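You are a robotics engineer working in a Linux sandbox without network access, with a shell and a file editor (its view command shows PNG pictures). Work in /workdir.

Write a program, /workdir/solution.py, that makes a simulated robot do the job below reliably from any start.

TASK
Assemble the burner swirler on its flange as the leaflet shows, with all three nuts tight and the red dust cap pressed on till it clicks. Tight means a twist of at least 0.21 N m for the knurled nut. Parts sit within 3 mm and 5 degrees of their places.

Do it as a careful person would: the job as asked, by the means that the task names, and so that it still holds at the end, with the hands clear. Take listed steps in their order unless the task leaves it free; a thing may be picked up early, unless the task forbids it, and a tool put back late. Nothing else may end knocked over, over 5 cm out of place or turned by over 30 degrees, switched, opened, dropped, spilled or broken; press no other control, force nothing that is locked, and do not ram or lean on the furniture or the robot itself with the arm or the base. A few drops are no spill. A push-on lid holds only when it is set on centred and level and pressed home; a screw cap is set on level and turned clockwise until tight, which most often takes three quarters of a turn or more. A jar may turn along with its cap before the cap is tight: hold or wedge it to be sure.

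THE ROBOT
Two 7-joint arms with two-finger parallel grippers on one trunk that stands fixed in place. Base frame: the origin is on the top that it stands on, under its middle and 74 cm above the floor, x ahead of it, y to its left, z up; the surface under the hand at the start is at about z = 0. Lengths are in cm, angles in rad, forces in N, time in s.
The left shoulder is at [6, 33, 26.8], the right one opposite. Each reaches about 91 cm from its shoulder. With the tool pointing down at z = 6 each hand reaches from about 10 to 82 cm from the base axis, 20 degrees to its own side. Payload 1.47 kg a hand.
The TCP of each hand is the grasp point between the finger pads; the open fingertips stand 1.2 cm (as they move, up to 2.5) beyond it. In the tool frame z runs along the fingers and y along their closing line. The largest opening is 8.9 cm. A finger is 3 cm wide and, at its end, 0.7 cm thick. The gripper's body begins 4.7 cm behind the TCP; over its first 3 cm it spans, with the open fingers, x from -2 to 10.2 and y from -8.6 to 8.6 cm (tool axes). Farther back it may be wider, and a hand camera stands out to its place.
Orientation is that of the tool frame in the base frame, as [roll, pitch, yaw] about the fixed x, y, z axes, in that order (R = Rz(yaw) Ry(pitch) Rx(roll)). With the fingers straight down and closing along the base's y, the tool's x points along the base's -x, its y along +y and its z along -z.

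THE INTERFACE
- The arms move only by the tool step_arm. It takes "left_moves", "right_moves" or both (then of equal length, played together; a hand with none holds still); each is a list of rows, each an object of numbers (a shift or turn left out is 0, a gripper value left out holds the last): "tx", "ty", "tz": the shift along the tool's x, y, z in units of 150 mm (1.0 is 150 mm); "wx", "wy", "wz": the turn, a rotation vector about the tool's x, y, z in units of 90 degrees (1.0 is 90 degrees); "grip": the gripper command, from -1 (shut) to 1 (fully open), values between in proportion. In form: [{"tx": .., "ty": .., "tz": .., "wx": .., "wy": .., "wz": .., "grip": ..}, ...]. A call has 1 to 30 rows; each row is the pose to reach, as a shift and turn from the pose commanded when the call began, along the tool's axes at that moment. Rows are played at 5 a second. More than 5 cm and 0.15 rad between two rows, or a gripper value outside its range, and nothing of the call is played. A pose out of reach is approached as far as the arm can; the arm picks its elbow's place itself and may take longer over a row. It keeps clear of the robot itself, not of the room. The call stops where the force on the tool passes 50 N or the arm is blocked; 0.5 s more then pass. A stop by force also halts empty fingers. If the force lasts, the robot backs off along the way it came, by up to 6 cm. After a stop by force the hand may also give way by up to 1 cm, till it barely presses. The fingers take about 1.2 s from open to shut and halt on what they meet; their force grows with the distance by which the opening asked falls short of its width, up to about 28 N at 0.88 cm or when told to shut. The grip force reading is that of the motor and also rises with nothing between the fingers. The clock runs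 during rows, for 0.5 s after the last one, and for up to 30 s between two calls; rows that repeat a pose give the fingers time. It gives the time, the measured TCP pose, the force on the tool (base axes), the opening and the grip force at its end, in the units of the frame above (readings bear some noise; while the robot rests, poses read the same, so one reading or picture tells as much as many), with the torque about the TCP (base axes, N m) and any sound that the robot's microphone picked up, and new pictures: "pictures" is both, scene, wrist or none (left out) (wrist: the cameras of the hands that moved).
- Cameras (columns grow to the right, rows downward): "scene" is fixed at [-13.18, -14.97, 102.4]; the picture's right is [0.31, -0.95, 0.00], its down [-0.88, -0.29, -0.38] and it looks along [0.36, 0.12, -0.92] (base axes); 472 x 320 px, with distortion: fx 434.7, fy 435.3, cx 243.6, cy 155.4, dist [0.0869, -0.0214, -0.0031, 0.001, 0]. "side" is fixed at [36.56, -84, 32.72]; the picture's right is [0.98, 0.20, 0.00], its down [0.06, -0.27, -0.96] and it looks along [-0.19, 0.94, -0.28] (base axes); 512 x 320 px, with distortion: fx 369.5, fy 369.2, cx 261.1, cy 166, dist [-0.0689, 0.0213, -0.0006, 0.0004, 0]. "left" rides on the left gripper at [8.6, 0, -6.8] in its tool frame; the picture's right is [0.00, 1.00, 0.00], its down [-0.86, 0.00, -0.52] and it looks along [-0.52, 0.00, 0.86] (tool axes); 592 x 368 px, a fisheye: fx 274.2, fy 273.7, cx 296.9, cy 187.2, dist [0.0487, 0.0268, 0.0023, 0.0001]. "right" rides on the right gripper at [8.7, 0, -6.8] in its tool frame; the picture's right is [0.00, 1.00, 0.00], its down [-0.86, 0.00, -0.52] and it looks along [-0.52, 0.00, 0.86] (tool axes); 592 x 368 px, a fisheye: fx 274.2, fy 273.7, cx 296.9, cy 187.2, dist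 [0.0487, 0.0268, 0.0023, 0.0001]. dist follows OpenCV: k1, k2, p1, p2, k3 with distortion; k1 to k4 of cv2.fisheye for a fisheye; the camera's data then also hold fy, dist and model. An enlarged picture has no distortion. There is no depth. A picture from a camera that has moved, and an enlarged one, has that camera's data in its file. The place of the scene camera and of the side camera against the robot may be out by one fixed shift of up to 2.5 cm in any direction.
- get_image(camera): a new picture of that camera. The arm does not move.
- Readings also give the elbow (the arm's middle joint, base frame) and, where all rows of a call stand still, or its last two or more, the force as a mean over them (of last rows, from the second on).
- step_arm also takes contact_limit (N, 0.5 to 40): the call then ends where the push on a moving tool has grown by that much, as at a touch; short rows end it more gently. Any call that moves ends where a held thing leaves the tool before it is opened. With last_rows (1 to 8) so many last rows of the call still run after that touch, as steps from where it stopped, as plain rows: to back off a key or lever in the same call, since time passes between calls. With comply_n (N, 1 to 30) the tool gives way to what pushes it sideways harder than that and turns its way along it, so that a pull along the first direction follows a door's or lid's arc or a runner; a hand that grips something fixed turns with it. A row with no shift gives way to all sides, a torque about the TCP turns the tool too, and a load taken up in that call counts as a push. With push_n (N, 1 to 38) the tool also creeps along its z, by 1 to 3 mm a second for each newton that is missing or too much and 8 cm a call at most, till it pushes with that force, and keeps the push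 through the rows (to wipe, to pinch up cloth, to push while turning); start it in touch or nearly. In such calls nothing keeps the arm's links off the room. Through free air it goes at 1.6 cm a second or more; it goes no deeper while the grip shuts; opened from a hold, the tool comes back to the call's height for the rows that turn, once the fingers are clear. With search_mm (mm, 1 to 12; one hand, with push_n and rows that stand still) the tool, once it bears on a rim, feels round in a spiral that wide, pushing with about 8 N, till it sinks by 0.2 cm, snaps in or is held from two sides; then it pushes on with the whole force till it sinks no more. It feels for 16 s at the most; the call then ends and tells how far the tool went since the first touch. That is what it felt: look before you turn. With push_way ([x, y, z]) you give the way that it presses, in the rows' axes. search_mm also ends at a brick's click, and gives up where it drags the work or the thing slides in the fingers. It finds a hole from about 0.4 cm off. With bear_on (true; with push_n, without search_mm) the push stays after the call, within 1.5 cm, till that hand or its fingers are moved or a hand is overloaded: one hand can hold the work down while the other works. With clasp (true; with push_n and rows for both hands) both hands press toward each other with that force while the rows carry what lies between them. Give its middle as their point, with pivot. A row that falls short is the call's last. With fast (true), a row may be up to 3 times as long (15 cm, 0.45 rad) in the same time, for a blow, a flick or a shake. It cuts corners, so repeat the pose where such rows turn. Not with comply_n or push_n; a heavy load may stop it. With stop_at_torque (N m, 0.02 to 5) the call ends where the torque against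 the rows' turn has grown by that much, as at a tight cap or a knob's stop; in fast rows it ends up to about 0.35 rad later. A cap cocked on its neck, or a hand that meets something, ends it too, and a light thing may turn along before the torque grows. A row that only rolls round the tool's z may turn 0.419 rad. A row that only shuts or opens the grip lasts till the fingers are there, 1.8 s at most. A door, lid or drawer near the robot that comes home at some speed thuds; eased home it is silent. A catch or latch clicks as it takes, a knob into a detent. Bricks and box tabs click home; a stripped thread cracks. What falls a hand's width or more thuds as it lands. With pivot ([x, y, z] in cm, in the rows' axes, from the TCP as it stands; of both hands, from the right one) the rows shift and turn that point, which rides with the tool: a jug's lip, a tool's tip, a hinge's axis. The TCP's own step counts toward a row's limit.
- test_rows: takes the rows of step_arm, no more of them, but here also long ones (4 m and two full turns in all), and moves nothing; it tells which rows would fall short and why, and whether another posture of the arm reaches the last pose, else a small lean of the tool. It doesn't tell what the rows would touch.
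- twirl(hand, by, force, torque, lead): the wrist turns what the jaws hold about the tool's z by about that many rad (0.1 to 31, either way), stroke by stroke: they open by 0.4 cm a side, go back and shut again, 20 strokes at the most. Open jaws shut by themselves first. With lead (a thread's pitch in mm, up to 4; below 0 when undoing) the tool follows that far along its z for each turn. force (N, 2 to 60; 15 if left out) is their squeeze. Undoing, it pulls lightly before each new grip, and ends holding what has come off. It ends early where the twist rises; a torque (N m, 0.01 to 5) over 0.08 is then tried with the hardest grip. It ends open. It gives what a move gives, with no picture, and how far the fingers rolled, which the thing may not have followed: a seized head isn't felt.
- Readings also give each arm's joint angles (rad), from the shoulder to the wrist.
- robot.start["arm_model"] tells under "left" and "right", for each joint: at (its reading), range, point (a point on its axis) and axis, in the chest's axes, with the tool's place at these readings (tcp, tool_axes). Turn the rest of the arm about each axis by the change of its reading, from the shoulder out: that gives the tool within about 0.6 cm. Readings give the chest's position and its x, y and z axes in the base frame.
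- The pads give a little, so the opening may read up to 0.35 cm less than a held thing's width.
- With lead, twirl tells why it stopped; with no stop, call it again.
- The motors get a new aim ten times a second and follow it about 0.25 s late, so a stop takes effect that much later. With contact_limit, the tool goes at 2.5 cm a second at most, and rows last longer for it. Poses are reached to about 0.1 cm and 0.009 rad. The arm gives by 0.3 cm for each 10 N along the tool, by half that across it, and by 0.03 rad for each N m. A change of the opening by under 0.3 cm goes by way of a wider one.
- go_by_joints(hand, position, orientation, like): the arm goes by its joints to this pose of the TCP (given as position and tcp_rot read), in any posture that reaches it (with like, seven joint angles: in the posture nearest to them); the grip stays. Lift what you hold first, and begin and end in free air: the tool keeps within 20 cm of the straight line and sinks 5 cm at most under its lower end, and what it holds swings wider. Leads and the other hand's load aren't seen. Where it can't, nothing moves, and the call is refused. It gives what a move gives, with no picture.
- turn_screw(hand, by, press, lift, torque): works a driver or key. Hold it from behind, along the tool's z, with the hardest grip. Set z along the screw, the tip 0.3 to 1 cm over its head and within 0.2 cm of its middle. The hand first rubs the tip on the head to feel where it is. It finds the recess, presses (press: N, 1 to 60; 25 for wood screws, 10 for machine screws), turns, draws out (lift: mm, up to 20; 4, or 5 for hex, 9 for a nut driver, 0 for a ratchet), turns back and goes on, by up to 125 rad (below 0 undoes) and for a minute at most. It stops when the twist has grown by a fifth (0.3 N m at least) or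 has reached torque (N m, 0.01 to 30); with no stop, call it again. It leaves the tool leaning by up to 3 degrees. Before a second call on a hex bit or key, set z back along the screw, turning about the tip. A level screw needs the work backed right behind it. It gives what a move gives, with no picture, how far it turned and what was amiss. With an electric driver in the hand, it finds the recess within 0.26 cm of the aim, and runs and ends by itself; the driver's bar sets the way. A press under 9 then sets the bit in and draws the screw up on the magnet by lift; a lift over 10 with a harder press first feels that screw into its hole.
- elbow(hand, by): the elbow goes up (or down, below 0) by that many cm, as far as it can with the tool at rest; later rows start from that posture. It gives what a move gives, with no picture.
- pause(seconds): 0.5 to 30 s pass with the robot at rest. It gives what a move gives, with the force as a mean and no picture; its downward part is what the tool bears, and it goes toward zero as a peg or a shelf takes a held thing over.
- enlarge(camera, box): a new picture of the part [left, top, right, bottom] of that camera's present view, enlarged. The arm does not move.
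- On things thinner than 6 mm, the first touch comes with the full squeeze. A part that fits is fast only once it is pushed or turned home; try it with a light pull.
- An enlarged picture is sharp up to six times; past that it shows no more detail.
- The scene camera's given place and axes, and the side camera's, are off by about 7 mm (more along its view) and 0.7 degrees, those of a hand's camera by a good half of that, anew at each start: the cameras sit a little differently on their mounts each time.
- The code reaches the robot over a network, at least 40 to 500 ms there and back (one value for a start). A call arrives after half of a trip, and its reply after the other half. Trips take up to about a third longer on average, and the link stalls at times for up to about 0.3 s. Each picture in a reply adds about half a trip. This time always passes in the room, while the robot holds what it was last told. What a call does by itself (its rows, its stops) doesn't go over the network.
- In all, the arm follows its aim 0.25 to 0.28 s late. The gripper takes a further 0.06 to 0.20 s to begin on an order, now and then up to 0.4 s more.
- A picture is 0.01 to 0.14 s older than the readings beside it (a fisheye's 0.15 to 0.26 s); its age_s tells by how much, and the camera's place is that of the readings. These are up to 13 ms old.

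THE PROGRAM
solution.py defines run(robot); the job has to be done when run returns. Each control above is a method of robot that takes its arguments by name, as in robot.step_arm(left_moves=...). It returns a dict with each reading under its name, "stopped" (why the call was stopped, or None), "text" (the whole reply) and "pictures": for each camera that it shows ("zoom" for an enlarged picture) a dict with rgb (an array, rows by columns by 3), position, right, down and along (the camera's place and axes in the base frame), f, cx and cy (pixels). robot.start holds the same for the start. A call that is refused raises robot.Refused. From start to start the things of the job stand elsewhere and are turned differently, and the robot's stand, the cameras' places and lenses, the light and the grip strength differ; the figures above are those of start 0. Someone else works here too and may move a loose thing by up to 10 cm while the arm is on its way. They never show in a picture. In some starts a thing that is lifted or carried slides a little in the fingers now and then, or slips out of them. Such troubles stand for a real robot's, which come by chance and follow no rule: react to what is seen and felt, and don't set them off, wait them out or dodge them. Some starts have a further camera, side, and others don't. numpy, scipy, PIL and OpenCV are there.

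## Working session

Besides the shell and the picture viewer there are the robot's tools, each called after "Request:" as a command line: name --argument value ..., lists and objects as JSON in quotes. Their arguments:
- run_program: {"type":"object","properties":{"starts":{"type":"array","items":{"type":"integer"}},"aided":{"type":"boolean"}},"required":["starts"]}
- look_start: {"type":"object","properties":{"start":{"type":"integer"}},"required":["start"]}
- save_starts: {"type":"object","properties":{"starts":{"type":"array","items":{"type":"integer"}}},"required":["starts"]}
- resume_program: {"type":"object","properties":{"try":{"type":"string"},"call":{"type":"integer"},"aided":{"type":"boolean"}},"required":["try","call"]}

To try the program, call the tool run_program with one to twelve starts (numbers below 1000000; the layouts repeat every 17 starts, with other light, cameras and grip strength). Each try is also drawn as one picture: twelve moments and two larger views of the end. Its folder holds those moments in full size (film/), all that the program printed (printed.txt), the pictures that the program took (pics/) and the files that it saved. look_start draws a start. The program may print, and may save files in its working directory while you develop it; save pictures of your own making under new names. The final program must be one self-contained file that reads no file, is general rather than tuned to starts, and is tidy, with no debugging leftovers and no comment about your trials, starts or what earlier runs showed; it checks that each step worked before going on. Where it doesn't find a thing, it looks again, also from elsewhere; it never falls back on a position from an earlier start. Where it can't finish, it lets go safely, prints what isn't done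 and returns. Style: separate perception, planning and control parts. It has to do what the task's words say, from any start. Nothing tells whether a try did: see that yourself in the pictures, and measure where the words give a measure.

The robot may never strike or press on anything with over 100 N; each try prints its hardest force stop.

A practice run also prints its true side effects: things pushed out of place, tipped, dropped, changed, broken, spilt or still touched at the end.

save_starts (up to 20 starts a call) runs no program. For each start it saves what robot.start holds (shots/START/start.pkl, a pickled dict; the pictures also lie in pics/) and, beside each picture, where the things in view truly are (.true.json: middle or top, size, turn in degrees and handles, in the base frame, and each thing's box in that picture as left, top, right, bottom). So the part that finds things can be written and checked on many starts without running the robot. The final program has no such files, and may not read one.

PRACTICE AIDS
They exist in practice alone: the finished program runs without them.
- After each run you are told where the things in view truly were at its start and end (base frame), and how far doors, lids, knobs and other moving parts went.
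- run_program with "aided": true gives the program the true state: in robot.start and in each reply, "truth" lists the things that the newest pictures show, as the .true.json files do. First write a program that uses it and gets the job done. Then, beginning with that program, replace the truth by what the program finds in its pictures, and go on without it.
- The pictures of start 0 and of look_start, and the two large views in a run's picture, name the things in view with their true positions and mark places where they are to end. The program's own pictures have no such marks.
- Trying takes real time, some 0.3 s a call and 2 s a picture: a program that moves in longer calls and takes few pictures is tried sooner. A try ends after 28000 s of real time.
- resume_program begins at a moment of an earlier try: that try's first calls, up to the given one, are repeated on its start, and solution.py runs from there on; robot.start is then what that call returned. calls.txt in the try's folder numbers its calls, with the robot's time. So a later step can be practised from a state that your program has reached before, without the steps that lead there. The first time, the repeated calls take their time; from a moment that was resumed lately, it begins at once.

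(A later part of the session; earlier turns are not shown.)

```bash
cd /workdir && cat src/30_planning.py src/35_grasps.py
```

```text
# ======================================================================
# Planning: what is in the way, which posture reaches a pose, and by which route
# ======================================================================

@dataclass
class Reach:
    """A posture for the first of some poses, the room left round the arm in all of them, and its cost."""
    T: np.ndarray
    q: np.ndarray
    clearance: float
    cost: float


def ball_gaps(middles, radii, others):
    """For each posture, the least gap between its balls (n, m, 3) and other balls, fixed or per posture."""
    squares = ((middles ** 2).sum(-1)[..., None] + (others[..., :3] ** 2).sum(-1)[..., None, :]
               - 2 * middles @ np.swapaxes(others[..., :3], -1, -2))
    return (np.sqrt(np.maximum(squares, 0)) - radii[:, None] - others[..., None, :, 3]).min((1, 2))


def body_balls(arm, q, opening, column=True):
    hand = hand_balls(opening)
    return np.vstack([np.c_[arm.balls(arm.frames(q))[0], arm.radii], arm.column if column else arm.column[:0],
                      np.c_[apply(arm.tool(q), hand[:, :3]), hand[:, 3]]])


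class Planner:
    """Plans for one arm while the other stands still."""

    ROLLS = np.arange(-2.9, 2.95, 0.145)
    AMPLE = 3.0   # more clearance than this is worth nothing

    def __init__(self, arm, room, other_balls, opening, load=None, touched=()):
        """load: points of what the hand holds, in the tool's frame; touched: things that the hand may be at."""
        self.arm, self.room = arm, room
        self.fixed = np.vstack([pole_balls(), other_balls + [0, 0, 0, 1.5]])
        self.hand = hand_balls(opening)
        if load is not None:
            self.hand = np.vstack([self.hand, np.c_[load, np.zeros(len(load))]])
        self.solids = [(thing, thing.solid(), thing in touched) for thing in room.things]

    def hand_clearance(self, R, p):
        """The room left round the hand at tool poses R (n, 3, 3), p (n, 3)."""
        middles, radii = p[:, None] + self.hand[:, :3] @ R.transpose(0, 2, 1), self.hand[:, 3]
        gaps = self.room.distance(middles) - radii
        for thing, solid, touched in self.solids:
            near = (np.linalg.norm(middles - thing.T[:3, 3], axis=-1) < thing.kind.radius + 14) & (radii >= 0.1 * touched)
            if near.any():
                gap = solid.distance(middles[near]) - radii[np.nonzero(near)[1]]
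                gaps[near] = np.minimum(gaps[near], 15 * gap + 2 if touched else 2 * gap - 0.5)
        gaps = np.minimum(gaps.min(1), ball_gaps(middles, radii, np.vstack([self.fixed, self.arm.column])))
        return np.where((middles[..., 2] - radii).min(1) < -0.1, -9.0, gaps)

    def arm_clearance(self, q):
        """The room left round the links, and between the hand and the upper arm, in postures (n, 7)."""
        arm, frames = self.arm, self.arm.frames(q)
        middles, (R, p) = arm.balls(frames), frames[7]
        bulky = self.hand[self.hand[:, 3] > 1]
        outer = np.concatenate([middles[:, arm.links > 4], p[:, None] + bulky[:, :3] @ R.transpose(0, 2, 1)], 1)
        outer_radii = np.r_[arm.radii[arm.links > 4], bulky[:, 3]]
        upper = np.concatenate([middles, np.broadcast_to(arm.radii[:, None], (len(p), len(arm.radii), 1))], -1)
        return np.min([(np.minimum(self.room.distance(middles), middles[..., 2] - 8) - arm.radii).min(1),
                       ball_gaps(middles, arm.radii, self.fixed),
                       ball_gaps(outer, outer_radii, arm.column[:5]),
                       ball_gaps(outer, outer_radii, upper[:, :6])], 0)

    def clearance(self, q):
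        return np.minimum(self.arm_clearance(q), self.hand_clearance(*self.arm.frames(q)[7]))

    def reach(self, poses, near, roll=0.0):
        """The best posture that passes through poses, and can roll the tool that far either way; None if there is none."""
        arm, stack = self.arm, np.array(poses)
        hand = self.hand_clearance(stack[:, :3, :3], stack[:, :3, 3]).min()
        if hand < 0:
            return None
        q = np.array([arm.postures(T, self.ROLLS) for T in poses])
        q = q[:, np.isfinite(q).all((0, 2))]
        q = q[:, (np.abs(q - q[0]).max((0, 2)) < 1.2) & (np.abs(q[0, :, 4]) < 2.0)
              & (np.abs(q[0, :, 6]) < 2.9 - 1.15 * roll)]
        if not q.size:
            return None
        clearance = np.minimum(hand, self.arm_clearance(q.reshape(-1, 7)).reshape(q.shape[:2]).min(0))
        to_limit = np.minimum(q - arm.limits[:, 0], arm.limits[:, 1] - q).min((0, 2))
        cost = (np.maximum(self.AMPLE - clearance, 0) ** 2 + 0.8 * q[0, :, 4] ** 2 + 0.25 * np.abs(q[0, :, 2])
                + 0.15 * np.abs(q[0] - near).max(1) + 8 * np.maximum(0.25 - to_limit, 0)
                + 6 * np.maximum(0.9 - q[:, :, 3].min(0), 0) + 4 * np.abs(q - q[0]).max((0, 2)) ** 2)
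        cost[clearance < 0] = np.inf
        best = cost.argmin()
        return Reach(poses[0], q[0, best], clearance[best], cost[best]) if np.isfinite(cost[best]) else None

    def free(self, a, b, margin):
        """Whether the straight way between two postures keeps the margin, or what its ends have."""
        count = int(np.abs(b - a).max() / 0.035) + 4
        clearance = self.clearance(a + (b - a) * np.linspace(0, 1, count)[:, None])
        share = np.linspace(0, 1, count)
        ease = margin * np.abs(b - a).max() / 0.25
        needed = np.minimum(margin, np.minimum(clearance[0] + ease * share, clearance[-1] + ease * (1 - share)) - 0.4)
        return (clearance >= needed).all()

    def route(self, start, goal, barred=()):
        """Postures that lead from start to goal by straight moves of the joints."""
        for margin in (2.0, 0.7):
            if ((tuple(start), tuple(goal)) not in barred) and self.free(start, goal, margin):
                return [goal]
            nodes = np.array([start, goal] + self.waypoints(start, goal, margin))
            cost = 0.6 + np.abs(nodes[:, None] - nodes).max(-1)
            cost += 0.02 * self.arm.frames(nodes)[7][1][:, 2]
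            known = set()
            while True:
                length, before = dijkstra(np.where(np.isfinite(cost), cost, 0), indices=0, return_predecessors=True)
                if not np.isfinite(length[1]):
                    break
                path = [1]
                while path[0] != 0:
                    path.insert(0, before[path[0]])
                for leg in zip(path, path[1:]):
                    a, b = nodes[list(leg)]
                    if leg not in known and ((tuple(a), tuple(b)) in barred or not self.free(a, b, margin)):
                        cost[leg] = np.inf
                        break
                    known.add(leg)
                else:
                    return list(nodes[path[1:]])
        raise Failed("no free way for the arm")

    def waypoints(self, start, goal, margin):
        """Postures over, and drawn back from, both ends of a move, and some in the open between them."""
        arm, nodes = self.arm, []
        for q in (start, goal, (start + goal) / 2):
            T = arm.tool(q)
            out = unit((T[:3, 3] - arm.shoulder) * [1, 1, 0])
            shifts = [h * UP for h in (4, 9, 16, 26)] + [-8 * T[:3, 2]]
            shifts += [h * UP + d * out for h in (6, 18) for d in (-12, 10)]
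            for shift in shifts:
                options = arm.postures(moved(T, shift), q[6] + np.linspace(-0.6, 0.6, 9))
                if np.isfinite(options).any():
                    nodes.append(options[np.nanargmin(np.abs(options - q).sum(1))])
            nodes += [arm.upright(np.arctan2(out[1], out[0]), lean, bend, roll) for roll in (0.0, q[6])
                      for lean, bend in ((-1.05, 2.3), (-0.65, 2.2), (-0.2, 1.9))]
        nodes = np.array(nodes)
        nodes = nodes[((nodes > arm.limits[:, 0]) & (nodes < arm.limits[:, 1])).all(1)]
        return list(nodes[self.clearance(nodes) >= margin])


def cheapest(options):
    return min((option for option in options if option), key=lambda option: option.cost, default=None)


def plan_rest(planner, near, needed):
    """A posture in which an arm waits, drawn in and clear of the balls that the other arm needs."""
    arm = planner.arm
    q = np.array([arm.upright(azimuth, lean, bend, roll) for azimuth in np.arange(-10, 11) * PI / 12
                  for lean, bend in ((-0.85, 2.3), (-0.55, 2.25), (-0.25, 2.0)) for roll in (0, -PI / 2, PI / 2)])
    gaps = [ball_gaps(balls[None, :, :3], balls[:, 3], needed)[0]
            for balls in (body_balls(arm, posture, 8.9, column=False) for posture in q)]
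    cost = (2 * np.maximum(planner.AMPLE - planner.clearance(q), 0) ** 2 + 0.1 * np.maximum(14 - np.array(gaps), 0) ** 2
            + np.abs(q - near).max(1) + 0.5 * np.abs(q[:, 0]) + 0.2 * np.abs(q[:, 6]))
    return q[cost.argmin()]


def rank_viewpoints(camera, arm, points, lacking, screens):
    """Tool poses, best first, with how much detail each would add at points of the table that lack it."""
    ranked = []
    for radius in (22, 36, 50):
        for azimuth in np.arange(-5, 6) * PI / 7:
            for heading in azimuth + np.radians([-135, -45, 45, 135]):
                T = pose(arm.shoulder * [1, 1, 0] + polar(radius, azimuth, 32), pointing_down(heading))
                eye = T @ camera.mount
                shown = camera.lens.shows(apply(inverse(eye), points), border=12)
                detail = detail_at(points[shown], eye[:3, 3], camera.lens, screens + finger_shape(8.9).at(T))
                ranked.append((np.clip(detail - (ENOUGH_DETAIL - lacking[shown]), 0, lacking[shown]).sum(), T))
    return sorted(ranked, key=lambda entry: -entry[0])


# ======================================================================
# Planning: which hand holds a part, and how
# ======================================================================

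TILTS = np.radians([0, 12, 20, 28, 36])
RELEASE = 0.8           # how much wider than a part the fingers open to let it go
OVER_FLANGE = 11.5      # the height of a part's foot when it is brought over the flange


@dataclass
class Visit:
    """How a hand comes down to a spot: the tool's pose on the part, turned; and the posture rise cm over that."""
    spot: Spot
    turn: np.ndarray
    grasp: np.ndarray
    rise: float
    q: np.ndarray
    cost: float

    def tool(self, height=0.0):
        return raised(self.spot.pose() @ self.turn @ self.grasp, height)


def turns_of(kind):
    """The turns about its axis after which a part is as it was."""
    return [standing(0, 0, 0, yaw) for yaw in np.arange(0, 2 * PI - 0.01, kind.period or PI / 8)]


def grasp_of(kind, tilt=0.0):
    """The tool's pose in a part's frame. A tilted finger holds a low part near its lower corner."""
    R, slope = pointing_down(0, tilt), abs(np.sin(tilt)) + 1e-9
    offset = np.clip(1.55 - (kind.tips - 0.2) / slope, 0, 1.0)
    tip = max(kind.tips, 0.2 + (1.55 - offset) * slope) * UP + np.sign(tilt) * offset * R[:, 0]
    return pose(tip - fingertips(kind.width) * R[:, 2], R)


def plan_visit(planner, near, spot, turns, grasp, rise, roll=0.0):
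    """The cheapest way to come down to a spot with the grasp, turned by one of turns; None if there is none."""
    options = []
    for turn in turns:
        T = spot.pose() @ turn @ grasp
        reach = planner.reach([raised(T, rise), raised(T, rise / 2), T], near, roll)
        if reach:
            options.append(Visit(spot, turn, grasp, rise, reach.q, reach.cost + 0.01 * apart(T, pose(planner.arm.shoulder))))
    return cheapest(options)


def plan_pick(hand, kind, spots, grasp):
    return cheapest(plan_visit(hand.planner(kind.width + kind.play, touched=[spot.thing]), hand.joints(),
                               spot, turns_of(kind), grasp, kind.height - kind.tips + 5) for spot in spots)


def plan_put(hand, load, spots):
    """load: the part, with its pose in the tool's frame."""
    return cheapest(plan_visit(hand.planner(load.kind.width + RELEASE, load, [spot.thing]), hand.joints(),
                               spot, turns_of(load.kind), inverse(load.T), OVER_FLANGE - spot.pose()[2, 3]) for spot in spots)


def plan_transfer(hands, kind, sources, seats):
    """The hand, and its visits to a source and to a seat, that move one part most safely. Tilting costs extra."""
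    best, lowest = None, np.inf
    sides = np.arange(4) * PI / 6 if kind is COVER else [0.0]
    for tilt in sorted({*TILTS, *-TILTS}, key=abs):
        for hand in hands:
            extra = 14 * abs(tilt) + 0.5 * hand.resting
            for side in sides:
                grasp = standing(0, 0, 0, side) @ grasp_of(kind, tilt)
                pick = extra < lowest and plan_pick(hand, kind, sources, grasp)
                put = pick and extra + pick.cost < lowest and plan_put(hand, Thing(kind, inverse(grasp)), seats)
                if put and extra + pick.cost + put.cost < lowest:
                    best, lowest = (hand, pick, put), extra + pick.cost + put.cost
    if not best:
        raise Failed(f"no hand can bring the {kind.name} to its place")
    return best


def plan_strokes(hands, spot):
    """The hand, its visit to a nut in the middle of a stroke, and how far it can roll from there either way."""
    grasp = grasp_of(NUT)
    for roll in (1.64, 1.2, 0.8, 0.4):
        options = []
        for hand in hands:
            planner = hand.planner(NUT.width + RELEASE, touched=[spot.thing])
            sweeps = [(turn, np.array([spot.pose() @ turn @ standing(0, 0, 0, yaw) @ grasp for yaw in span(roll, roll / 12)]))
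                      for turn in turns_of(NUT)]
            turns = [turn for turn, sweep in sweeps if planner.hand_clearance(sweep[:, :3, :3], sweep[:, :3, 3]).min() > 1.2]
            visit = plan_visit(planner, hand.joints(), spot, turns, grasp, 6.0, roll)
            if visit and visit.cost < (5 if roll > 0.5 else np.inf):
                options.append((visit.cost + 0.5 * abs(visit.q[6]) + 0.5 * hand.resting, hand, visit))
        if options:
            return *min(options, key=lambda option: option[0])[1:], roll
    raise Failed("no hand can turn a nut on that stud")


def plan_press(hands, spot):
    """The hand, and its visit, that bring the shut fingertips down on the middle of the cap."""
    grasp = pose((0, 0, CAP.height + fingertips(0)), pointing_down(0))
    visits = [(plan_visit(hand.planner(0.0, touched=[spot.thing]), hand.joints(), spot, turns_of(CAP), grasp, 5.0), hand)
              for hand in hands]
    options = [(visit.cost + 0.5 * hand.resting, hand, visit) for visit, hand in visits if visit]
    if not options:
        raise Failed("no hand can press on the cap")
    return min(options, key=lambda option: option[0])[1:]
```

```bash
cd /workdir && cat src/40_control.py src/50_survey_moves.py
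```

```text
# ======================================================================
# Control: one hand's moves, readings and pictures
# ======================================================================

class Rig:
    """The robot, its newest readings, and its two hands."""

    def __init__(self, robot):
        self.robot, self.readings, self.heard = robot, robot.start, []
        self.room = Room()
        self.hands = [Hand(self, name) for name in HANDS]
        self.feet = [Thing(POLE_FOOT, pose())] + [Thing(ARM_FOOT, standing(*h.arm.shoulder[:2])) for h in self.hands]

    def call(self, control, **arguments):
        reply = getattr(self.robot, control)(**arguments)
        if "clock" in reply and "left_position" in reply:
            self.readings = reply
        if reply.get("heard"):
            self.heard.append(str(reply["heard"]))
        return reply


class Hand:
    def __init__(self, rig, name):
        start = rig.robot.start
        self.rig, self.name = rig, name
        self.arm = Arm(start["arm_model"][name], start["chest position"])
        self.aim = self.tool()          # the pose last commanded
        self.camera = Camera(start["pictures"][name], self.aim)
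        self.load = None                # the Thing that it holds, with its pose in the tool's frame
        self.resting = False
        self.still = True

    def reading(self, name):
        return np.array(self.rig.readings[f"{self.name}_{name}"], float)

    def tool(self):
        return pose(self.reading("position"), Rotation.from_euler("xyz", self.reading("tcp_rot")).as_matrix())

    def joints(self):
        return self.reading("joint angles")

    def opening(self):
        return float(self.reading("opening"))

    def other(self):
        return next(hand for hand in self.rig.hands if hand is not self)

    def balls(self, q=None):
        return body_balls(self.arm, self.joints() if q is None else q, self.opening())

    def planner(self, opening=None, load=None, touched=(), alone=True):
        """alone: the other arm is taken to make way, which it does once the room is mapped."""
        room, other, load = self.rig.room, self.other(), load or self.load
        return Planner(self.arm, room, other.arm.core if alone and room.mapped() else other.balls(),
                       self.opening() if opening is None else opening, load and load.solid().points[::4], touched)

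    # ---- moves

    def travel(self, q):
        """Goes to the posture q, once the other arm has made way for it there and a little lower."""
        there = self.balls(q)
        if self.rig.room.mapped():
            self.other().make_way(np.vstack([there, there - [0, 0, 8, 0], self.balls((q + self.joints()) / 2)]))
        self.follow_route(q)
        self.resting = False

    def make_way(self, needed):
        own = body_balls(self.arm, self.joints(), self.opening(), column=False)
        if not self.resting or ball_gaps(own[None, :, :3], own[:, 3], needed)[0] < 6:
            rest = plan_rest(self.planner(alone=False), self.joints(), needed)
            if np.abs(rest - self.joints()).max() > 0.1:
                self.follow_route(rest)
            self.resting = True

    def follow_route(self, q):
        """Goes by the joints, round what is in the way, to the posture q."""
        planner, barred, start = self.planner(alone=False), set(), self.joints()
        for _ in range(8):
            for goal in planner.route(start, q, barred):
                T = self.arm.tool(goal)
                try:
                    reply = self.rig.call("go_by_joints", hand=self.name, position=T[:3, 3].tolist(), like=goal.tolist(),
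                                          orientation=Rotation.from_matrix(T[:3, :3]).as_euler("xyz").tolist())
                except self.rig.robot.Refused:
                    barred.add((tuple(start), tuple(goal)))
                    break
                self.aim, self.still, start = T, False, goal
                if reply["stopped"]:
                    self.aim = self.tool()
                    raise Failed(f"the {self.name} arm was stopped: {reply['stopped']}")
            else:
                return
        raise Failed(f"the {self.name} arm refuses that posture")

    def visit(self, T):
        """Travels to a pose if it can be reached; returns whether it can."""
        option = self.planner().reach([T], self.joints())
        if option:
            self.travel(option.q)
        return bool(option)

    def rows(self, T, step, turn=0.14):
        way = inverse(self.aim) @ T
        shift, spin = way[:3, 3], Rotation.from_matrix(way[:3, :3]).as_rotvec()
        count = int(max(1, np.ceil(np.linalg.norm(shift) / step), np.ceil(np.linalg.norm(spin) / turn)))
        return [row(shift * i / count, spin * i / count) for i in range(1, count + 1)]

    def play(self, rows, **options):
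        self.still = False
        return self.rig.call("step_arm", **{f"{self.name}_moves": rows}, **options)

    def move(self, T, step=3.0, **options):
        """Goes straight to T; returns whether it got there without a stop."""
        rows = self.rows(T, step)
        if len(rows) > 30:
            way = inverse(self.aim) @ T
            half = self.aim @ twist(np.r_[way[:3, 3], Rotation.from_matrix(way[:3, :3]).as_rotvec()] / 2)
            return self.move(half, step, **options) and self.move(T, step, **options)
        stopped = self.play(rows, **options)["stopped"]
        here = self.tool()
        if stopped and "row's line" in stopped:
            way = unit(T[:3, 3] - self.aim[:3, 3])
            self.aim = pose(self.aim[:3, 3] + way * (way @ (here - self.aim)[:3, 3]), here[:3, :3])
        elif stopped or np.linalg.norm((here - T)[:3, 3]) > 0.7:
            self.aim = here
        else:
            self.aim = T
            return True
        return False

    def lift(self, height, step=3.0, **options):
        """Goes straight up, or down for a height below 0."""
        return self.move(raised(self.aim, height), step, **options)

    def centre(self, T):
        """Works off what the tool is level off T."""
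        for _ in range(2):
            self.settle()
            miss = (T - self.tool())[:3, 3] * [1, 1, 0]
            if np.linalg.norm(miss) < 0.06:
                break
            self.move(pose(self.aim[:3, 3] + (1 if np.linalg.norm(miss) > 0.2 else 0.7) * miss, T[:3, :3]), 1.0)

    def feel_in(self, width, force):
        """Feels round in a spiral of that width in mm till what it holds sinks, and then pushes it down."""
        self.play([row()] * 3, push_n=force, search_mm=width, push_way=(-self.aim[2, :3]).tolist())
        self.aim = self.tool()

    def height_over(self, T):
        return self.tool()[2, 3] - T[2, 3]

    def grip(self, opening):
        self.play([{"grip": float(np.clip(opening / 4.45 - 1, -1, 1))}])

    def settle(self):
        if not self.still:
            self.rig.call("pause", seconds=0.5)
            self.still = True

    # ---- pictures

    def screens(self, thing):
        """All that may hide a thing from the camera."""
        others = [other for other in self.rig.room.things + self.rig.feet if other is not thing and apart(other.T, thing.T) < 30]
        solids = sum((other.solid() for other in others), Shape())
        return solids + self.load.solid().at(self.tool()) if self.load and self.load is not thing else solids

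    def look(self, points=None):
        """A view of all that the camera sees, or an enlarged one round points."""
        self.settle()
        lens, tool = self.camera.lens, self.tool()
        if points is None:
            picture = self.rig.call("get_image", camera=self.name)["pictures"][self.name]
        else:
            pixels = np.clip(lens.project(apply(inverse(tool @ self.camera.mount), points)), 0, lens.size)
            half = np.clip(np.ptp(pixels, axis=0).max() / 2 + 8, 50, lens.size.min() / 2)
            middle = np.clip((pixels.min(0) + pixels.max(0)) / 2, half, lens.size - half)
            box = [int(round(edge)) for edge in (*(middle - half), *(middle + half))]
            picture = self.rig.call("enlarge", camera=self.name, box=box)["pictures"]["zoom"]
        return View(picture, self.camera, tool, self.opening(), np.vstack([pole_balls(), self.balls(), self.other().balls()]))


def row(shift=(0, 0, 0), spin=(0, 0, 0)):
    return dict(zip(("tx", "ty", "tz", "wx", "wy", "wz"), [*map(float, np.divide(shift, 15)), *map(float, np.divide(spin, PI / 2))]))


# ======================================================================
# Control: looking round
# ======================================================================

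# Places close to the robot and high over the table from which each hand looks first, and its turns there.
LOOKOUTS = {"right": ((18, -14, 36), (135, 45, -45, -135)), "left": ((30, 30, 36), (-135, -45, 45, 135))}


def draw_in(hand):
    """Lifts the hand and brings it toward its shoulder, which is safe before anything is known of the room."""
    foot = hand.arm.shoulder * [1, 1, 0]
    out = (hand.aim[:3, 3] - foot) * [1, 1, 0]
    hand.move(raised(hand.aim, 36 - hand.aim[2, 3]), 4.5)
    hand.move(moved(hand.aim, -out * max(0, 1 - 30 / np.linalg.norm(out))), 4.5)


def circle_round(hand, position, turns, points=None):
    """Views from one place, with the camera turned by each of turns (degrees) from the way the arm reaches."""
    azimuth = np.arctan2(*(position - hand.arm.shoulder)[1::-1])
    return [hand.look(points) for turn in turns if hand.visit(pose(position, pointing_down(azimuth + np.radians(turn))))]


def look_round(rig):
    views = []
    for hand in rig.hands[::-1]:
        own = [] if hand.load else circle_round(hand, np.array(LOOKOUTS[hand.name][0], float), LOOKOUTS[hand.name][1])
        hand.camera.blue = hand.camera.blue or table_blueness(own)
        views += own
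    return views


def calibrate_hand(hand, flange):
    """Finds how the hand's camera sits on its mount, from views of the flange."""
    frame = apply(flange.T, (circle(10.4, 0) + circle(9.2, 7)).points)
    views = circle_round(hand, flange.T[:3, 3] + 30 * UP, (-120, 0, 120), frame)
    views += circle_round(hand, flange.T[:3, 3] + 16 * UP, (135, 45, -45, -135), frame)
    if len(views) < 3:
        raise Failed(f"the {hand.name} hand cannot look at the flange from enough sides")
    for reach in (1.5, 0.3):
        fits = [locate(view, FLANGE.shape, flange.T, reach, PI / 3) for view in views[:3]]
        flange.T, quality = calibrate(hand.camera, views, FLANGE.shape, max(fits, key=lambda fit: fit[1])[0])
    if quality < 0.7:
        raise Failed(f"the {hand.name} camera does not show the flange clearly")


def look_further(rig, views, count):
    """Adds up to count views of those parts of the table that the views so far show poorly."""
    room = rig.room
    screens = sum((foot.solid() for foot in rig.feet), room.fixtures)
    for _ in range(count):
        points, lacking = TopView(views, room.table, room.size, 0.6, room.fixtures).wanting(screens)
        ranked = [(gain, T, hand) for hand in rig.hands if not hand.load
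                  for gain, T in rank_viewpoints(hand.camera, hand.arm, points, lacking, screens) if gain > 25]
        for _, T, hand in sorted(ranked, key=lambda entry: -entry[0]):
            if hand.visit(T):
                views.append(hand.look())
                break
        else:
            return


def survey(rig):
    """Maps the room, calibrates both cameras and finds the things of the job."""
    for hand in rig.hands:
        draw_in(hand)
    views = look_round(rig)
    rig.room, top = map_room(views, rig.feet, KIT[:1])
    if not rig.room.things:
        raise Failed("the flange was not found")
    flange = rig.room.things[0]
    for hand in rig.hands:
        calibrate_hand(hand, flange)
    rig.room, top = map_room(views, rig.feet, [], [flange])
    look_further(rig, views, 5)
    rig.room, top = map_room(views, rig.feet, KIT[1:], [flange])
    for thing in rig.room.things[1:]:
        if thing.kind is RACK:
            thing.carries = [(VANE, pocket) for pocket in POCKETS]
        if thing.kind.period:
            top.orient(thing)


def search(rig, kind, near):
    """Looks for one more thing of a kind: from over the pose near, then from all round. Returns it and the top view."""
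    room, views = rig.room, []

    def from_near():
        hand = min((hand for hand in rig.hands if not hand.load), key=lambda hand: apart(near, pose(hand.arm.shoulder)))
        out = (near[:3, 3] - hand.arm.shoulder) * [1, 1, 0]
        place = hand.arm.shoulder * [1, 1, 0] + unit(out) * np.clip(np.linalg.norm(out) - 6, 22, 55) + 30 * UP
        views.extend(circle_round(hand, place, (135, 45, -45, -135)))

    for look in (from_near, lambda: views.extend(look_round(rig)), lambda: look_further(rig, views, 5)):
        look()
        if views:
            top = TopView(views, room.table, room.size, 0.3, room.fixtures)
            for thing in top.find(kind, 1, room.things + rig.feet):
                return thing, top
    raise Failed(f"the {kind.name} was not found")


def find_again(rig, thing):
    """Finds a thing that is no longer where it was."""
    rig.room.things.remove(thing)
    try:
        found, top = search(rig, thing.kind, thing.T)
    finally:
        rig.room.things.append(thing)
    thing.T = found.T if thing.kind.oblong else pose(found.T[:3, 3], thing.T[:3, :3])
    if thing.kind.period:
        top.orient(thing)
```

```bash
cd /workdir && cat src/60_skills.py src/70_job.py; cat dev/f_trace.py; cat dev/lib.py; cat dev/build.py; cat dev/ed.py
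```

```text
# ======================================================================
# Control: taking, fitting, tightening and pressing
# ======================================================================

CLEAR = 0.5         # the share of a thing's edges that a picture must show
PITCH = 0.125       # of the studs' thread
NUT_RUN = 0.85      # how far a nut goes down from where it is set on
TIGHT = 0.23        # N m, with a margin for the reading's noise


def frame_round(T, radius, height):
    return apply(T, (circle(radius, 0, 12) + circle(radius, height, 12)).points)


def sight(hand, view, spot, reach):
    """Corrects the pose of a spot's thing from a view of the spot."""
    thing = spot.thing
    hidden = hand.load and hand.load.kind is COVER
    turn = 0.0 if hidden or not thing.kind.period else reach / thing.kind.radius
    focus = spot.place[:3, 3] + 2 * UP if thing.carries and not hidden else None
    T, quality = locate(view, thing.shape(), thing.T, reach, turn, hand.screens(thing), focus)
    if quality < CLEAR:
        raise Missing(thing)
    thing.T = T


def sight_load(hand, view):
    """Corrects the pose of the held part from a view of it."""
    load, kind = hand.load, hand.load.kind
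    if hand.opening() < kind.width - 0.38:
        raise Failed(f"the {kind.name} has left the fingers")
    expected = view.tool @ load.T
    T, quality = locate(view, kind.shape, expected, 0.14, 0.01 * bool(kind.period))
    if quality < CLEAR or apart(T, expected) > 0.15:
        T, quality = locate_loosely(view, kind.shape, expected)
    if quality < CLEAR:
        raise Failed(f"the {kind.name} does not show clearly in the fingers")
    load.T = inverse(view.tool) @ T


def come_down(hand, visit, kind, opening):
    """Brings the open fingers round a part, with one look from over it and one from just above."""
    spot = visit.spot
    size = kind.radius + (2.5 if spot.thing.carries or kind is COVER else 0.3)
    hand.grip(opening)
    hand.travel(visit.q)
    sight(hand, hand.look(frame_round(spot.pose(), size + 1, kind.height)), spot, 1.0)
    above = kind.height - kind.tips + 1.0
    if not hand.move(visit.tool(above), 0.6, contact_limit=6):
        raise Missing(spot.thing)
    sight(hand, hand.look(frame_round(spot.pose(), size, kind.height)), spot, 0.4)
    hand.centre(visit.tool())
    hand.lift(-hand.height_over(visit.tool()), 0.35, contact_limit=5)
    if hand.height_over(visit.tool()) > 0.3:
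        raise Missing(spot.thing)


def take(hand, visit, kind):
    come_down(hand, visit, kind, kind.width + kind.play)
    hand.grip(0)
    if not -0.38 < hand.opening() - kind.width < 0.3:
        raise Missing(visit.spot.thing)
    hand.load = Thing(kind, inverse(hand.tool()) @ visit.spot.pose())
    hand.load.T[1, 3] = 0
    hand.rig.room.remove(visit.spot)
    hand.lift(1.5, 0.75)
    hand.lift(visit.rise - 1.5)


def line_up(hand, visit, reach):
    """Corrects a visit from one picture of the held part and its seat."""
    kind = hand.load.kind
    size = 10.0 if kind is COVER else kind.radius + 0.5
    view = hand.look(np.vstack([frame_round(hand.tool() @ hand.load.T, size, kind.height),
                                frame_round(visit.spot.pose(), 4.0 + reach, 1.0)]))
    sight_load(hand, view)
    visit.grasp = inverse(hand.load.T)
    sight(hand, view, visit.spot, reach)


def push_home(hand, visit):
    """Lowers the held part onto its seat, feeling round for it where it catches; returns whether it got there."""
    def home():
        hand.settle()
        return hand.height_over(visit.tool()) < 0.18

    hand.lift(-hand.height_over(visit.tool()) - 0.1, 0.2, contact_limit=5)
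    for width in (2, 4):
        if home():
            return True
        hand.feel_in(width, 18 if hand.load.kind is CAP else 9)
    return home()


def put(hand, seats):
    """Fits the held part to one of seats, lets it go and checks it; returns that seat."""
    kind = hand.load.kind
    visit = plan_put(hand, hand.load, seats)
    if not visit:
        raise Failed(f"the {hand.name} hand cannot bring the {kind.name} to its place")
    hand.travel(visit.q)
    line_up(hand, visit, 1.0)
    hand.move(visit.tool(kind.entry + 0.6), 0.6, contact_limit=6)
    line_up(hand, visit, 0.3)
    hand.centre(visit.tool())
    if not push_home(hand, visit):
        raise Failed(f"the {kind.name} does not go into its place")
    hand.grip(kind.width + RELEASE)
    hand.load = None
    hand.lift(visit.rise)
    visit.spot.thing.carries.append((kind, visit.spot.place))
    check_seated(hand, visit.spot, kind)
    return visit.spot


def check_seated(hand, spot, kind, depth=0.0):
    """Checks in a picture that a part stands at a spot of the flange, or depth cm under it."""
    expected = raised(spot.pose(), -depth)
    others = Thing(FLANGE, spot.thing.T, [entry for entry in spot.thing.carries if entry[1] is not spot.place])
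    view = hand.look(frame_round(expected, 9.5 if kind is COVER else kind.radius + 0.5, kind.height))
    T, quality = locate(view, kind.shape, expected, 0.4, 0.03 * bool(kind.period), others.solid())
    if quality < CLEAR or apart(T, expected) > 0.25:
        raise Failed(f"the {kind.name} does not sit in its place")


def turn_nut(hand, angle, step, drop=0.0, **options):
    """Rolls the tool clockwise by angle, in rows of about step rad, going down by drop; returns the stop, if any."""
    count = int(np.ceil(abs(angle) / step - 1e-6))
    stopped = hand.play([row((0, 0, drop * i / count), (0, 0, angle * i / count)) for i in range(1, count + 1)], **options)["stopped"]
    hand.aim = hand.tool() if stopped else hand.aim @ standing(0, 0, drop, angle)
    return stopped


def tighten(rig, spot):
    """Runs a nut down its stud, stroke by stroke, and tightens it till it bears the twist that is asked for."""
    hand, visit, roll = plan_strokes(rig.hands, spot)
    come_down(hand, visit, NUT, NUT.width + RELEASE)
    low = visit.tool(0.1 - NUT_RUN)

    def stroke(angle, step, torque):
        turn_nut(hand, -roll - wrap(yaw_of(low) - yaw_of(hand.aim)) + 0, 0.41, hand.aim[2, 3] - low[2, 3])
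        hand.centre(pose(low[:3, 3], hand.aim[:3, :3]))
        hand.grip(0)
        if abs(hand.opening() - NUT.width) > 0.38:
            raise Failed("the nut is not between the fingers")
        stopped = turn_nut(hand, angle, step, 0.04 + PITCH * angle / (2 * PI), stop_at_torque=torque)
        hand.grip(NUT.width + RELEASE)
        return bool(stopped) and "torque" in stopped

    for _ in range(int(1.5 * PI * NUT_RUN / PITCH / roll)):
        if stroke(2 * roll, 0.41, 0.12):
            break
    else:
        raise Failed("the nut turns without coming tight")
    for _ in range(6):
        for _ in range(2):
            stroke(min(2 * roll, 1.64), 0.41, 0.32)
        if stroke(0.6, 0.03, TIGHT):
            break
    else:
        raise Failed("the nut does not bear the twist that is asked for")
    turn_nut(hand, -wrap(yaw_of(low) - yaw_of(hand.aim)), 0.41)
    hand.lift(visit.rise)
    check_seated(hand, spot, NUT, NUT_RUN)
    rig.room.remove(spot)
    spot.thing.carries.append((NUT, raised(spot.place, -NUT_RUN)))


def press_cap(rig, spot):
    """Presses the cap home with the shut fingertips."""
    hand, visit = plan_press(rig.hands, spot)
    hand.grip(0)
    hand.travel(visit.q)
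    hand.move(visit.tool(1.5), 0.6, contact_limit=6)
    hand.lift(-hand.height_over(visit.tool()) - 1.0, 0.1, contact_limit=25)
    hand.settle()
    hand.lift(visit.rise)
    check_seated(hand, spot, CAP)


# ======================================================================
# The job
# ======================================================================

def back_off(hand):
    """Takes a hand that is down among the parts straight up, clear of them."""
    if not hand.load and hand.opening() < 8 and hand.reading("finger_force") > 5:
        hand.grip(hand.opening() + RELEASE)
    foot = hand.aim[2, 3] - 7
    if foot < OVER_FLANGE:
        hand.lift(min(OVER_FLANGE - foot, 7), 1.5)


def fit_one(rig, kind, seats):
    """Fits one part to one of seats; returns that seat."""
    flange = seats[0].thing
    for _ in range(6):
        hand = next((hand for hand in rig.hands if hand.load), None)
        try:
            if not hand:
                if not rig.room.supply(kind):
                    rig.room.things.append(search(rig, kind, flange.T)[0])
                hand, pick, _ = plan_transfer(rig.hands, kind, rig.room.supply(kind), seats)
                take(hand, pick, kind)
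            return put(hand, seats)
        except Missing as trouble:
            print(f"{trouble}; looking for it")
            back_off(hand)
            find_again(rig, trouble.thing)
    raise Failed(f"the {kind.name} could not be fitted")


def assemble(rig):
    survey(rig)
    flange = rig.room.of_kind(FLANGE)[0]
    for kind, places in STEPS:
        seats = [Spot(flange, place) for place in places]
        while seats:
            seat = fit_one(rig, kind, seats)
            seats.remove(seat)
            if kind is NUT:
                tighten(rig, seat)
            if kind is CAP:
                press_cap(rig, seat)
    for hand in rig.hands:
        hand.make_way(np.array([[*flange.T[:3, 3] + z * UP, 12] for z in (5, 15)]))


def run(robot):
    rig = Rig(robot)
    try:
        assemble(rig)
    except Failed as trouble:
        print(f"Not done: {trouble}.")
_real_run=run
def run(robot):
    import pickle,time,traceback,sys
    G=globals(); log=[]; rigs=[]; truth={}; t0=time.time()
    np.set_printoptions(precision=2,suppress=True,linewidth=200)
    out=open('trace.txt','w')
    def say(*a): print('%6.1f'%rigs[0].readings['clock'] if rigs else '',*a,file=out,flush=True)
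    def caller(k=2):
        f=sys._getframe(k); n=[]
        while f and len(n)<4:
            if f.f_code.co_name not in('wrapped','<listcomp>','<genexpr>','<lambda>'): n.append(f.f_code.co_name)
            f=f.f_back
        return n
    def wrap_(owner,name,after,before=None):
        real=G[name] if owner is None else getattr(owner,name)
        def wrapped(*a,**k):
            if before: before(*a,**k)
            r=real(*a,**k); after(r,*a,**k); return r
        if owner is None: G[name]=wrapped
        else: setattr(owner,name,wrapped)
    nothing=lambda *a,**k:None
    wrap_(Rig,'__init__',lambda r,s,*a:rigs.append(s))
    last={}
    def on_call(r,s,control,**a):
        last['n']=last.get('n',0)+1
        if r.get('truth'): last['truth']=r['truth']
        if r.get('heard'): say('HEARD',r['heard'],control,'call',last['n'])
        if r.get('stopped') and 'contact_limit' not in a and 'stop_at_torque' not in a: say('STOPPED',control,r['stopped'][:150])
        if r.get('pictures'): last['pic']=list(r['pictures'].values())[0]
    wrap_(Rig,'call',on_call)
    def on_look(v,hand,points=None):
        v.index=len(log); pic={k:x for k,x in last['pic'].items() if k!='rgb'}
        pic['jpg']=cv2.imencode('.jpg',last['pic']['rgb'][:,:,::-1],[1,97,cv2.IMWRITE_JPEG_SAMPLING_FACTOR,cv2.IMWRITE_JPEG_SAMPLING_FACTOR_444])[1]
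        log.append(dict(pic=pic,hand=hand.name,tool=v.tool,opening=v.opening,mount=hand.camera.mount,blue=hand.camera.blue,robot=v.robot,by=caller(),call=last['n'],
            things=[(t.kind.name,t.T,[(k.name,p) for k,p in t.carries]) for t in hand.rig.room.things],load=hand.load and (hand.load.kind.name,hand.load.T),truth=last.get('truth'),fits=[],
            table=(hand.rig.room.table,hand.rig.room.size),clock=hand.rig.readings['clock']))
    wrap_(Hand,'look',on_look)
    def on_locate(r,view,shape,T,*a,**k):
        by=caller()
        if by[0]=='calibrate_hand': return
        d=(r[0]-T)[:3,3]; dy=wrap(yaw_of(r[0])-yaw_of(T))
        log[view.index]['fits'].append((by[0],T,r[0],r[1]))
        say('  see #%d %s/%s q=%.2f d=%s yaw %.3f lean %.3f'%(view.index,by[0],by[1],r[1],d,dy,lean_of(r[0])))
    wrap_(None,'locate',on_locate); wrap_(None,'locate_freely',on_locate)
    wrap_(None,'calibrate',lambda r,c,*a:say('calibrated q=%.2f'%r[1],r[0][:2,3]))
    def state(rig):
        return dict(table=rig.room.table,size=rig.room.size,clutter=rig.room.clutter,fixtures=(rig.room.fixtures.drums,rig.room.fixtures.blocks),call=last['n'],
          things=[(t.kind.name,t.T,[(k.name,p) for k,p in t.carries]) for t in rig.room.things],cams={h.name:(h.camera.mount,h.camera.blue) for h in rig.hands},readings={k:v for k,v in rig.readings.items() if k not in('pictures','truth')})
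    states=[]
    def on_survey(r,rig): say('survey',[(t.kind.name.split()[-1],t.T[:2,3].round(1).tolist()) for t in rig.room.things])
    wrap_(None,'survey',on_survey)
    wrap_(None,'plan_transfer',lambda r,hands,kind,*a:say('== %s: %s at %s tilt %.0f heading %.0f cost %.1f %.1f call %d'%(kind.name,r[0].name,r[1].spot.pose()[:2,3],np.degrees(np.arcsin(r[1].grasp[2,0])),np.degrees(yaw_of(r[1].tool())),r[1].cost,r[2].cost,last['n'])),
          lambda hands,*a:states.append(state(hands[0].rig)))
    wrap_(None,'plan_strokes',lambda r,*a:say('== tighten: %s roll %.1f cost %.1f call %d'%(r[0].name,r[2],r[1].cost,last['n'])))
    def on_centre(r,h,T):
        if caller()[0]!='stroke': say('  centred',(h.tool()-T)[:2,3],'calls',last['n']-last['c'])
    wrap_(Hand,'centre',on_centre,lambda *a:last.update(c=last['n']))
    def on_lift(r,h,height,step=3,**k):
        if 'contact_limit' in k: say('  %s by %.2f limit %s ->'%(caller()[0],height,k['contact_limit']),'ok' if r else 'stop',h.tool()[:3,3],'F',h.reading('force'))
    wrap_(Hand,'lift',on_lift)
    wrap_(Hand,'feel_in',lambda r,h,*a:say('  felt',a,h.tool()[:3,3],h.reading('force'),h.rig.readings['stopped'],[(k,v) for k,v in h.rig.readings.items() if not k.startswith(('left','right','chest','clock','text','stopped','pictures','truth'))]))
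    wrap_(None,'push_home',lambda r,h,v:say('  home' if r else '  NOT HOME','over %.2f'%h.height_over(v.tool()),'off',(h.tool()-v.tool())[:2,3],'F',h.reading('force'),'w',h.opening()))
    wrap_(Hand,'grip',lambda r,h,w:say('  shut',h.opening(),h.reading('finger_force')) if w==0 and caller()[0]!='stroke' else None)
    def on_turn(r,h,angle,step,drop=0,**k):
        if k: say('  stroke %.2f/%.2f lim %.2f turned %.2f'%(angle,step,k['stop_at_torque'],(last['yaw']-yaw_of(h.tool())+.3)%(2*PI)-.3),'STOP' if r else '',h.tool()[:3,3],'F',h.reading('force'),'M %.2f w %.2f'%(h.reading('moment')[2],h.opening()))
    wrap_(None,'turn_nut',on_turn,lambda h,*a,**k:last.update(yaw=yaw_of(h.tool())))
    def on_fail(r,s,*a): say('FAILED-RAISED',s,caller())
    Failed.__init__=(lambda real:lambda s,*a:(real(s,*a),on_fail(None,s))[0])(Exception.__init__)
    try: _real_run(robot)
    except Exception: traceback.print_exc(file=sys.stdout)
    finally:
        pickle.dump(dict(start={k:v for k,v in robot.start.items()},log=log,states=states),open('trace.pkl','wb'))
        print('calls',last['n'],'real %.0f'%(time.time()-t0))
        say('END calls %d pictures %d cpu %.0f real %.0f'%(last['n'],len(log),time.process_time(),time.time()-t0))
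import glob,pickle,sys,time
for _f in sorted(glob.glob('/workdir/src/*.py')): exec(compile(open(_f).read(),_f,'exec'))
np.set_printoptions(precision=2,suppress=True,linewidth=170)
def rundir(n): return glob.glob(f'/workdir/runs/{n:03d}_*')[0]
def sheet(ims,cols,w=None,path='/workdir/tmp/a.png'):
    if w: ims=[cv2.resize(i,(w,int(i.shape[0]*w/i.shape[1])),interpolation=cv2.INTER_AREA) for i in ims]
    H=max(i.shape[0] for i in ims); W=max(i.shape[1] for i in ims); rows=-(-len(ims)//cols)
    o=np.zeros((rows*H,cols*W,3),np.uint8)
    for k,i in enumerate(ims): o[k//cols*H:k//cols*H+i.shape[0],k%cols*W:k%cols*W+i.shape[1]]=i if i.ndim==3 else i[...,None]
    cv2.imwrite(path,o[:,:,::-1])
def survey(n,run='01[678]'):
    return pickle.load(open(sorted(glob.glob(f'/workdir/runs/{run}_start{n}/survey.pkl'))[0],'rb'))
SURVEYS=list(range(17))+[17,19,23,33]
def readtool(r,h): return pose(r[h+'_position'],Rotation.from_euler('xyz',r[h+'_tcp_rot']).as_matrix())
def load_views(n,run='01[678]'):
    d=survey(n,run); st=d['start']
    cams={h:Camera(st['pictures'][h],readtool(st,h)) for h in HANDS}
    arms={h:Arm(st['arm_model'][h],st['chest position']) for h in HANDS}
    views=[]
    for e in d['log']:
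        r=e['readings']; h=e['hand']
        v=View(e['pic'],cams[h],readtool(r,h),r[h+'_opening']); v.hand=h; v.tag=e['tag']
        v.robot=np.vstack([pole_balls()]+[body_balls(arms[k],np.array(r[k+'_joint angles']),r[k+'_opening']) for k in HANDS])
        views.append(v)
    for h in HANDS: cams[h].blue=table_blueness([v for v in views if v.hand==h and v.tag=='s1'])
    return d,cams,arms,views
def truth_of(d,name): return [t for t in d['truth'] if name in t['name']]
def peak(tv,kind,inside):
    s,y=tv.match(kind,inside); i=np.unravel_index(s.argmax(),s.shape)
    return standing(*tv.place(i),yaw_of(tv.T)+y[i]),s[i]
def draw(view,pts,im=None,col=(0,255,0),r=1):
    im=np.ascontiguousarray(view.rgb.astype(np.uint8)) if im is None else im
    ok=view.shows(pts)
    for p in view.pixels(pts[ok]): cv2.circle(im,(int(p[0]*16),int(p[1]*16)),int(r*16),col,-1,cv2.LINE_AA,4)
    return im
def wire(shape):
    out=[]
    for M,h in shape.blocks:
        for ax in range(3):
            o=[a for a in range(3) if a!=ax]
            for s1 in(-1,1):
                for s2 in(-1,1):
                    p=np.zeros((40,3)); p[:,ax]=np.linspace(-h[ax],h[ax],40); p[:,o[0]]=s1*h[o[0]]; p[:,o[1]]=s2*h[o[1]]; out.append(apply(M,p))
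    return np.vstack(out)
def calibrated(n,run):
    d,cams,arms,views=load_views(n,run)
    room,top=map_room(views[:8],KIT[:1]); F=room.things[0].T
    for h in HANDS:
        vs=[v for v in views if v.hand==h and v.tag=='cal']
        if vs:
            best=max([locate(v,FLANGE.shape,F,1.2,PI/3) for v in vs[:2]],key=lambda f:f[1])
            calibrate(cams[h],vs,FLANGE.shape,best[0])
    return d,cams,arms,[v for v in views if v.tag!='cal']

NAMES={'burner flange':FLANGE,'hub cone':CONE,'fuel nozzle':NOZZLE,'outlet cover':COVER,'copper seal ring':RING,'knurled nut':NUT}
def report(d,room):
    out=[]
    for th in room.things:
        ts=[t for t in d['truth'] if NAMES.get(t['name']) is th.kind]
        e=min([np.linalg.norm(th.T[:2,3]-t['centre'][:2]) for t in ts],default=9)
        out.append('%s %.2f %s'%(th.kind.name.split()[-1],getattr(th,'score',0),'%.1f'%e if e<2 else th.T[:2,3].round(1)))
    return ' | '.join(out)
KINDS={k.name:k for k in (FLANGE,RACK,VANE,CONE,NOZZLE,COVER,NUT,RING,CAP)}
def trace(run,start=None):
    f=glob.glob(f'/workdir/runs/{run:03d}_start{start if start is not None else "*"}/trace.pkl')[0]
    return pickle.load(open(f,'rb'))
def things_of(l): return [Thing(KINDS[n],T,[(KINDS[k],p) for k,p in c]) for n,T,c in l]
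def view_of(d,i):
    e=d['log'][i]; st=d['start']; h=e['hand']
    cam=Camera(st['pictures'][h],readtool(st,h)); cam.mount=e['mount']; cam.blue=e['blue']
    pic=dict(e['pic']); pic['rgb']=cv2.imdecode(pic['jpg'],1)[:,:,::-1]
    v=View(pic,cam,e['tool'],e['opening'],e['robot']); v.e=e; v.things=things_of(e['things']); v.load=e['load'] and Thing(KINDS[e['load'][0]],e['load'][1]); return v
def overlay(v,load=True):
    im=np.ascontiguousarray(v.rgb.astype(np.uint8))
    for by,T0,T,q in v.e['fits']:
        if by=='sight_load': sh=v.load.kind.shape
        else:
            c=[t for t in v.things if np.allclose(t.T,T0)]
            sh=c[0].shape() if c and by!='check_seated' else [t for t in v.things if t.kind is FLANGE][0].carries[-1][0].shape
        o=Outline(v,sh,T); im=draw(v,apply(T,o.points),im,(0,255,0) if by!='sight_load' else (255,0,255),1.0)
    return im
def held_truth(e):
    ts=[t for t in e['truth'] or [] if np.linalg.norm(np.array(t['centre'])-e['tool'][:3,3])<5.0]
    return min(ts,key=lambda t:np.linalg.norm(np.array(t['centre'])-e['tool'][:3,3]),default=None)
import glob,sys
s=''.join(open(f).read() for f in sorted(glob.glob('/workdir/src/*.py')))
for f in sys.argv[1:]: s+='\n\n'+open(f).read()
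open('/workdir/solution.py','w').write(s)
import glob
def sub(prefix,a,b,n=1):
    path=glob.glob(f'/workdir/src/{prefix}*.py')[0] if not prefix.startswith(('dev','/')) else prefix
    s=open(path).read(); assert a in s,(path,a); open(path,'w').write(s.replace(a,b,n))
def between(prefix,a,b,new):
    """replace from the start of a up to (not including) b"""
    path=glob.glob(f'/workdir/src/{prefix}*.py')[0]
    s=open(path).read(); i=s.index(a); j=s.index(b,i) if b else len(s); open(path,'w').write(s[:i]+new+s[j:])
```

```bash
cd /workdir; ls; ls dev runs
```

```text
dev
layouts.txt
pics
runs
shots
solution.py
src
start0
tmp
dev:
__pycache__
base.py
build.py
ed.py
exp.py
f_cal.py
f_survey.py
f_trace.py
geo.py
kin.py
lib.py
shapefit.py
sheet.py
t2.py
t3.py
t4.py
t5.py
t_plan.py

runs:
002_start0
003_start15
004_start15
005_start15
006_start15
007_start15
008_start15
009_start15
010_start15
011_start15
012_start15
013_start15
014_start15
015_start15
016_start6
017_start0
017_start1
017_start10
017_start11
017_start12
017_start2
017_start3
017_start4
017_start5
017_start7
017_start8
017_start9
018_start13
018_start14
018_start15
018_start16
018_start17
018_start19
018_start23
018_start33
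019_start0
019_start16
019_start19
019_start6
020_start16
020_start19
021_start15
022_start15
```

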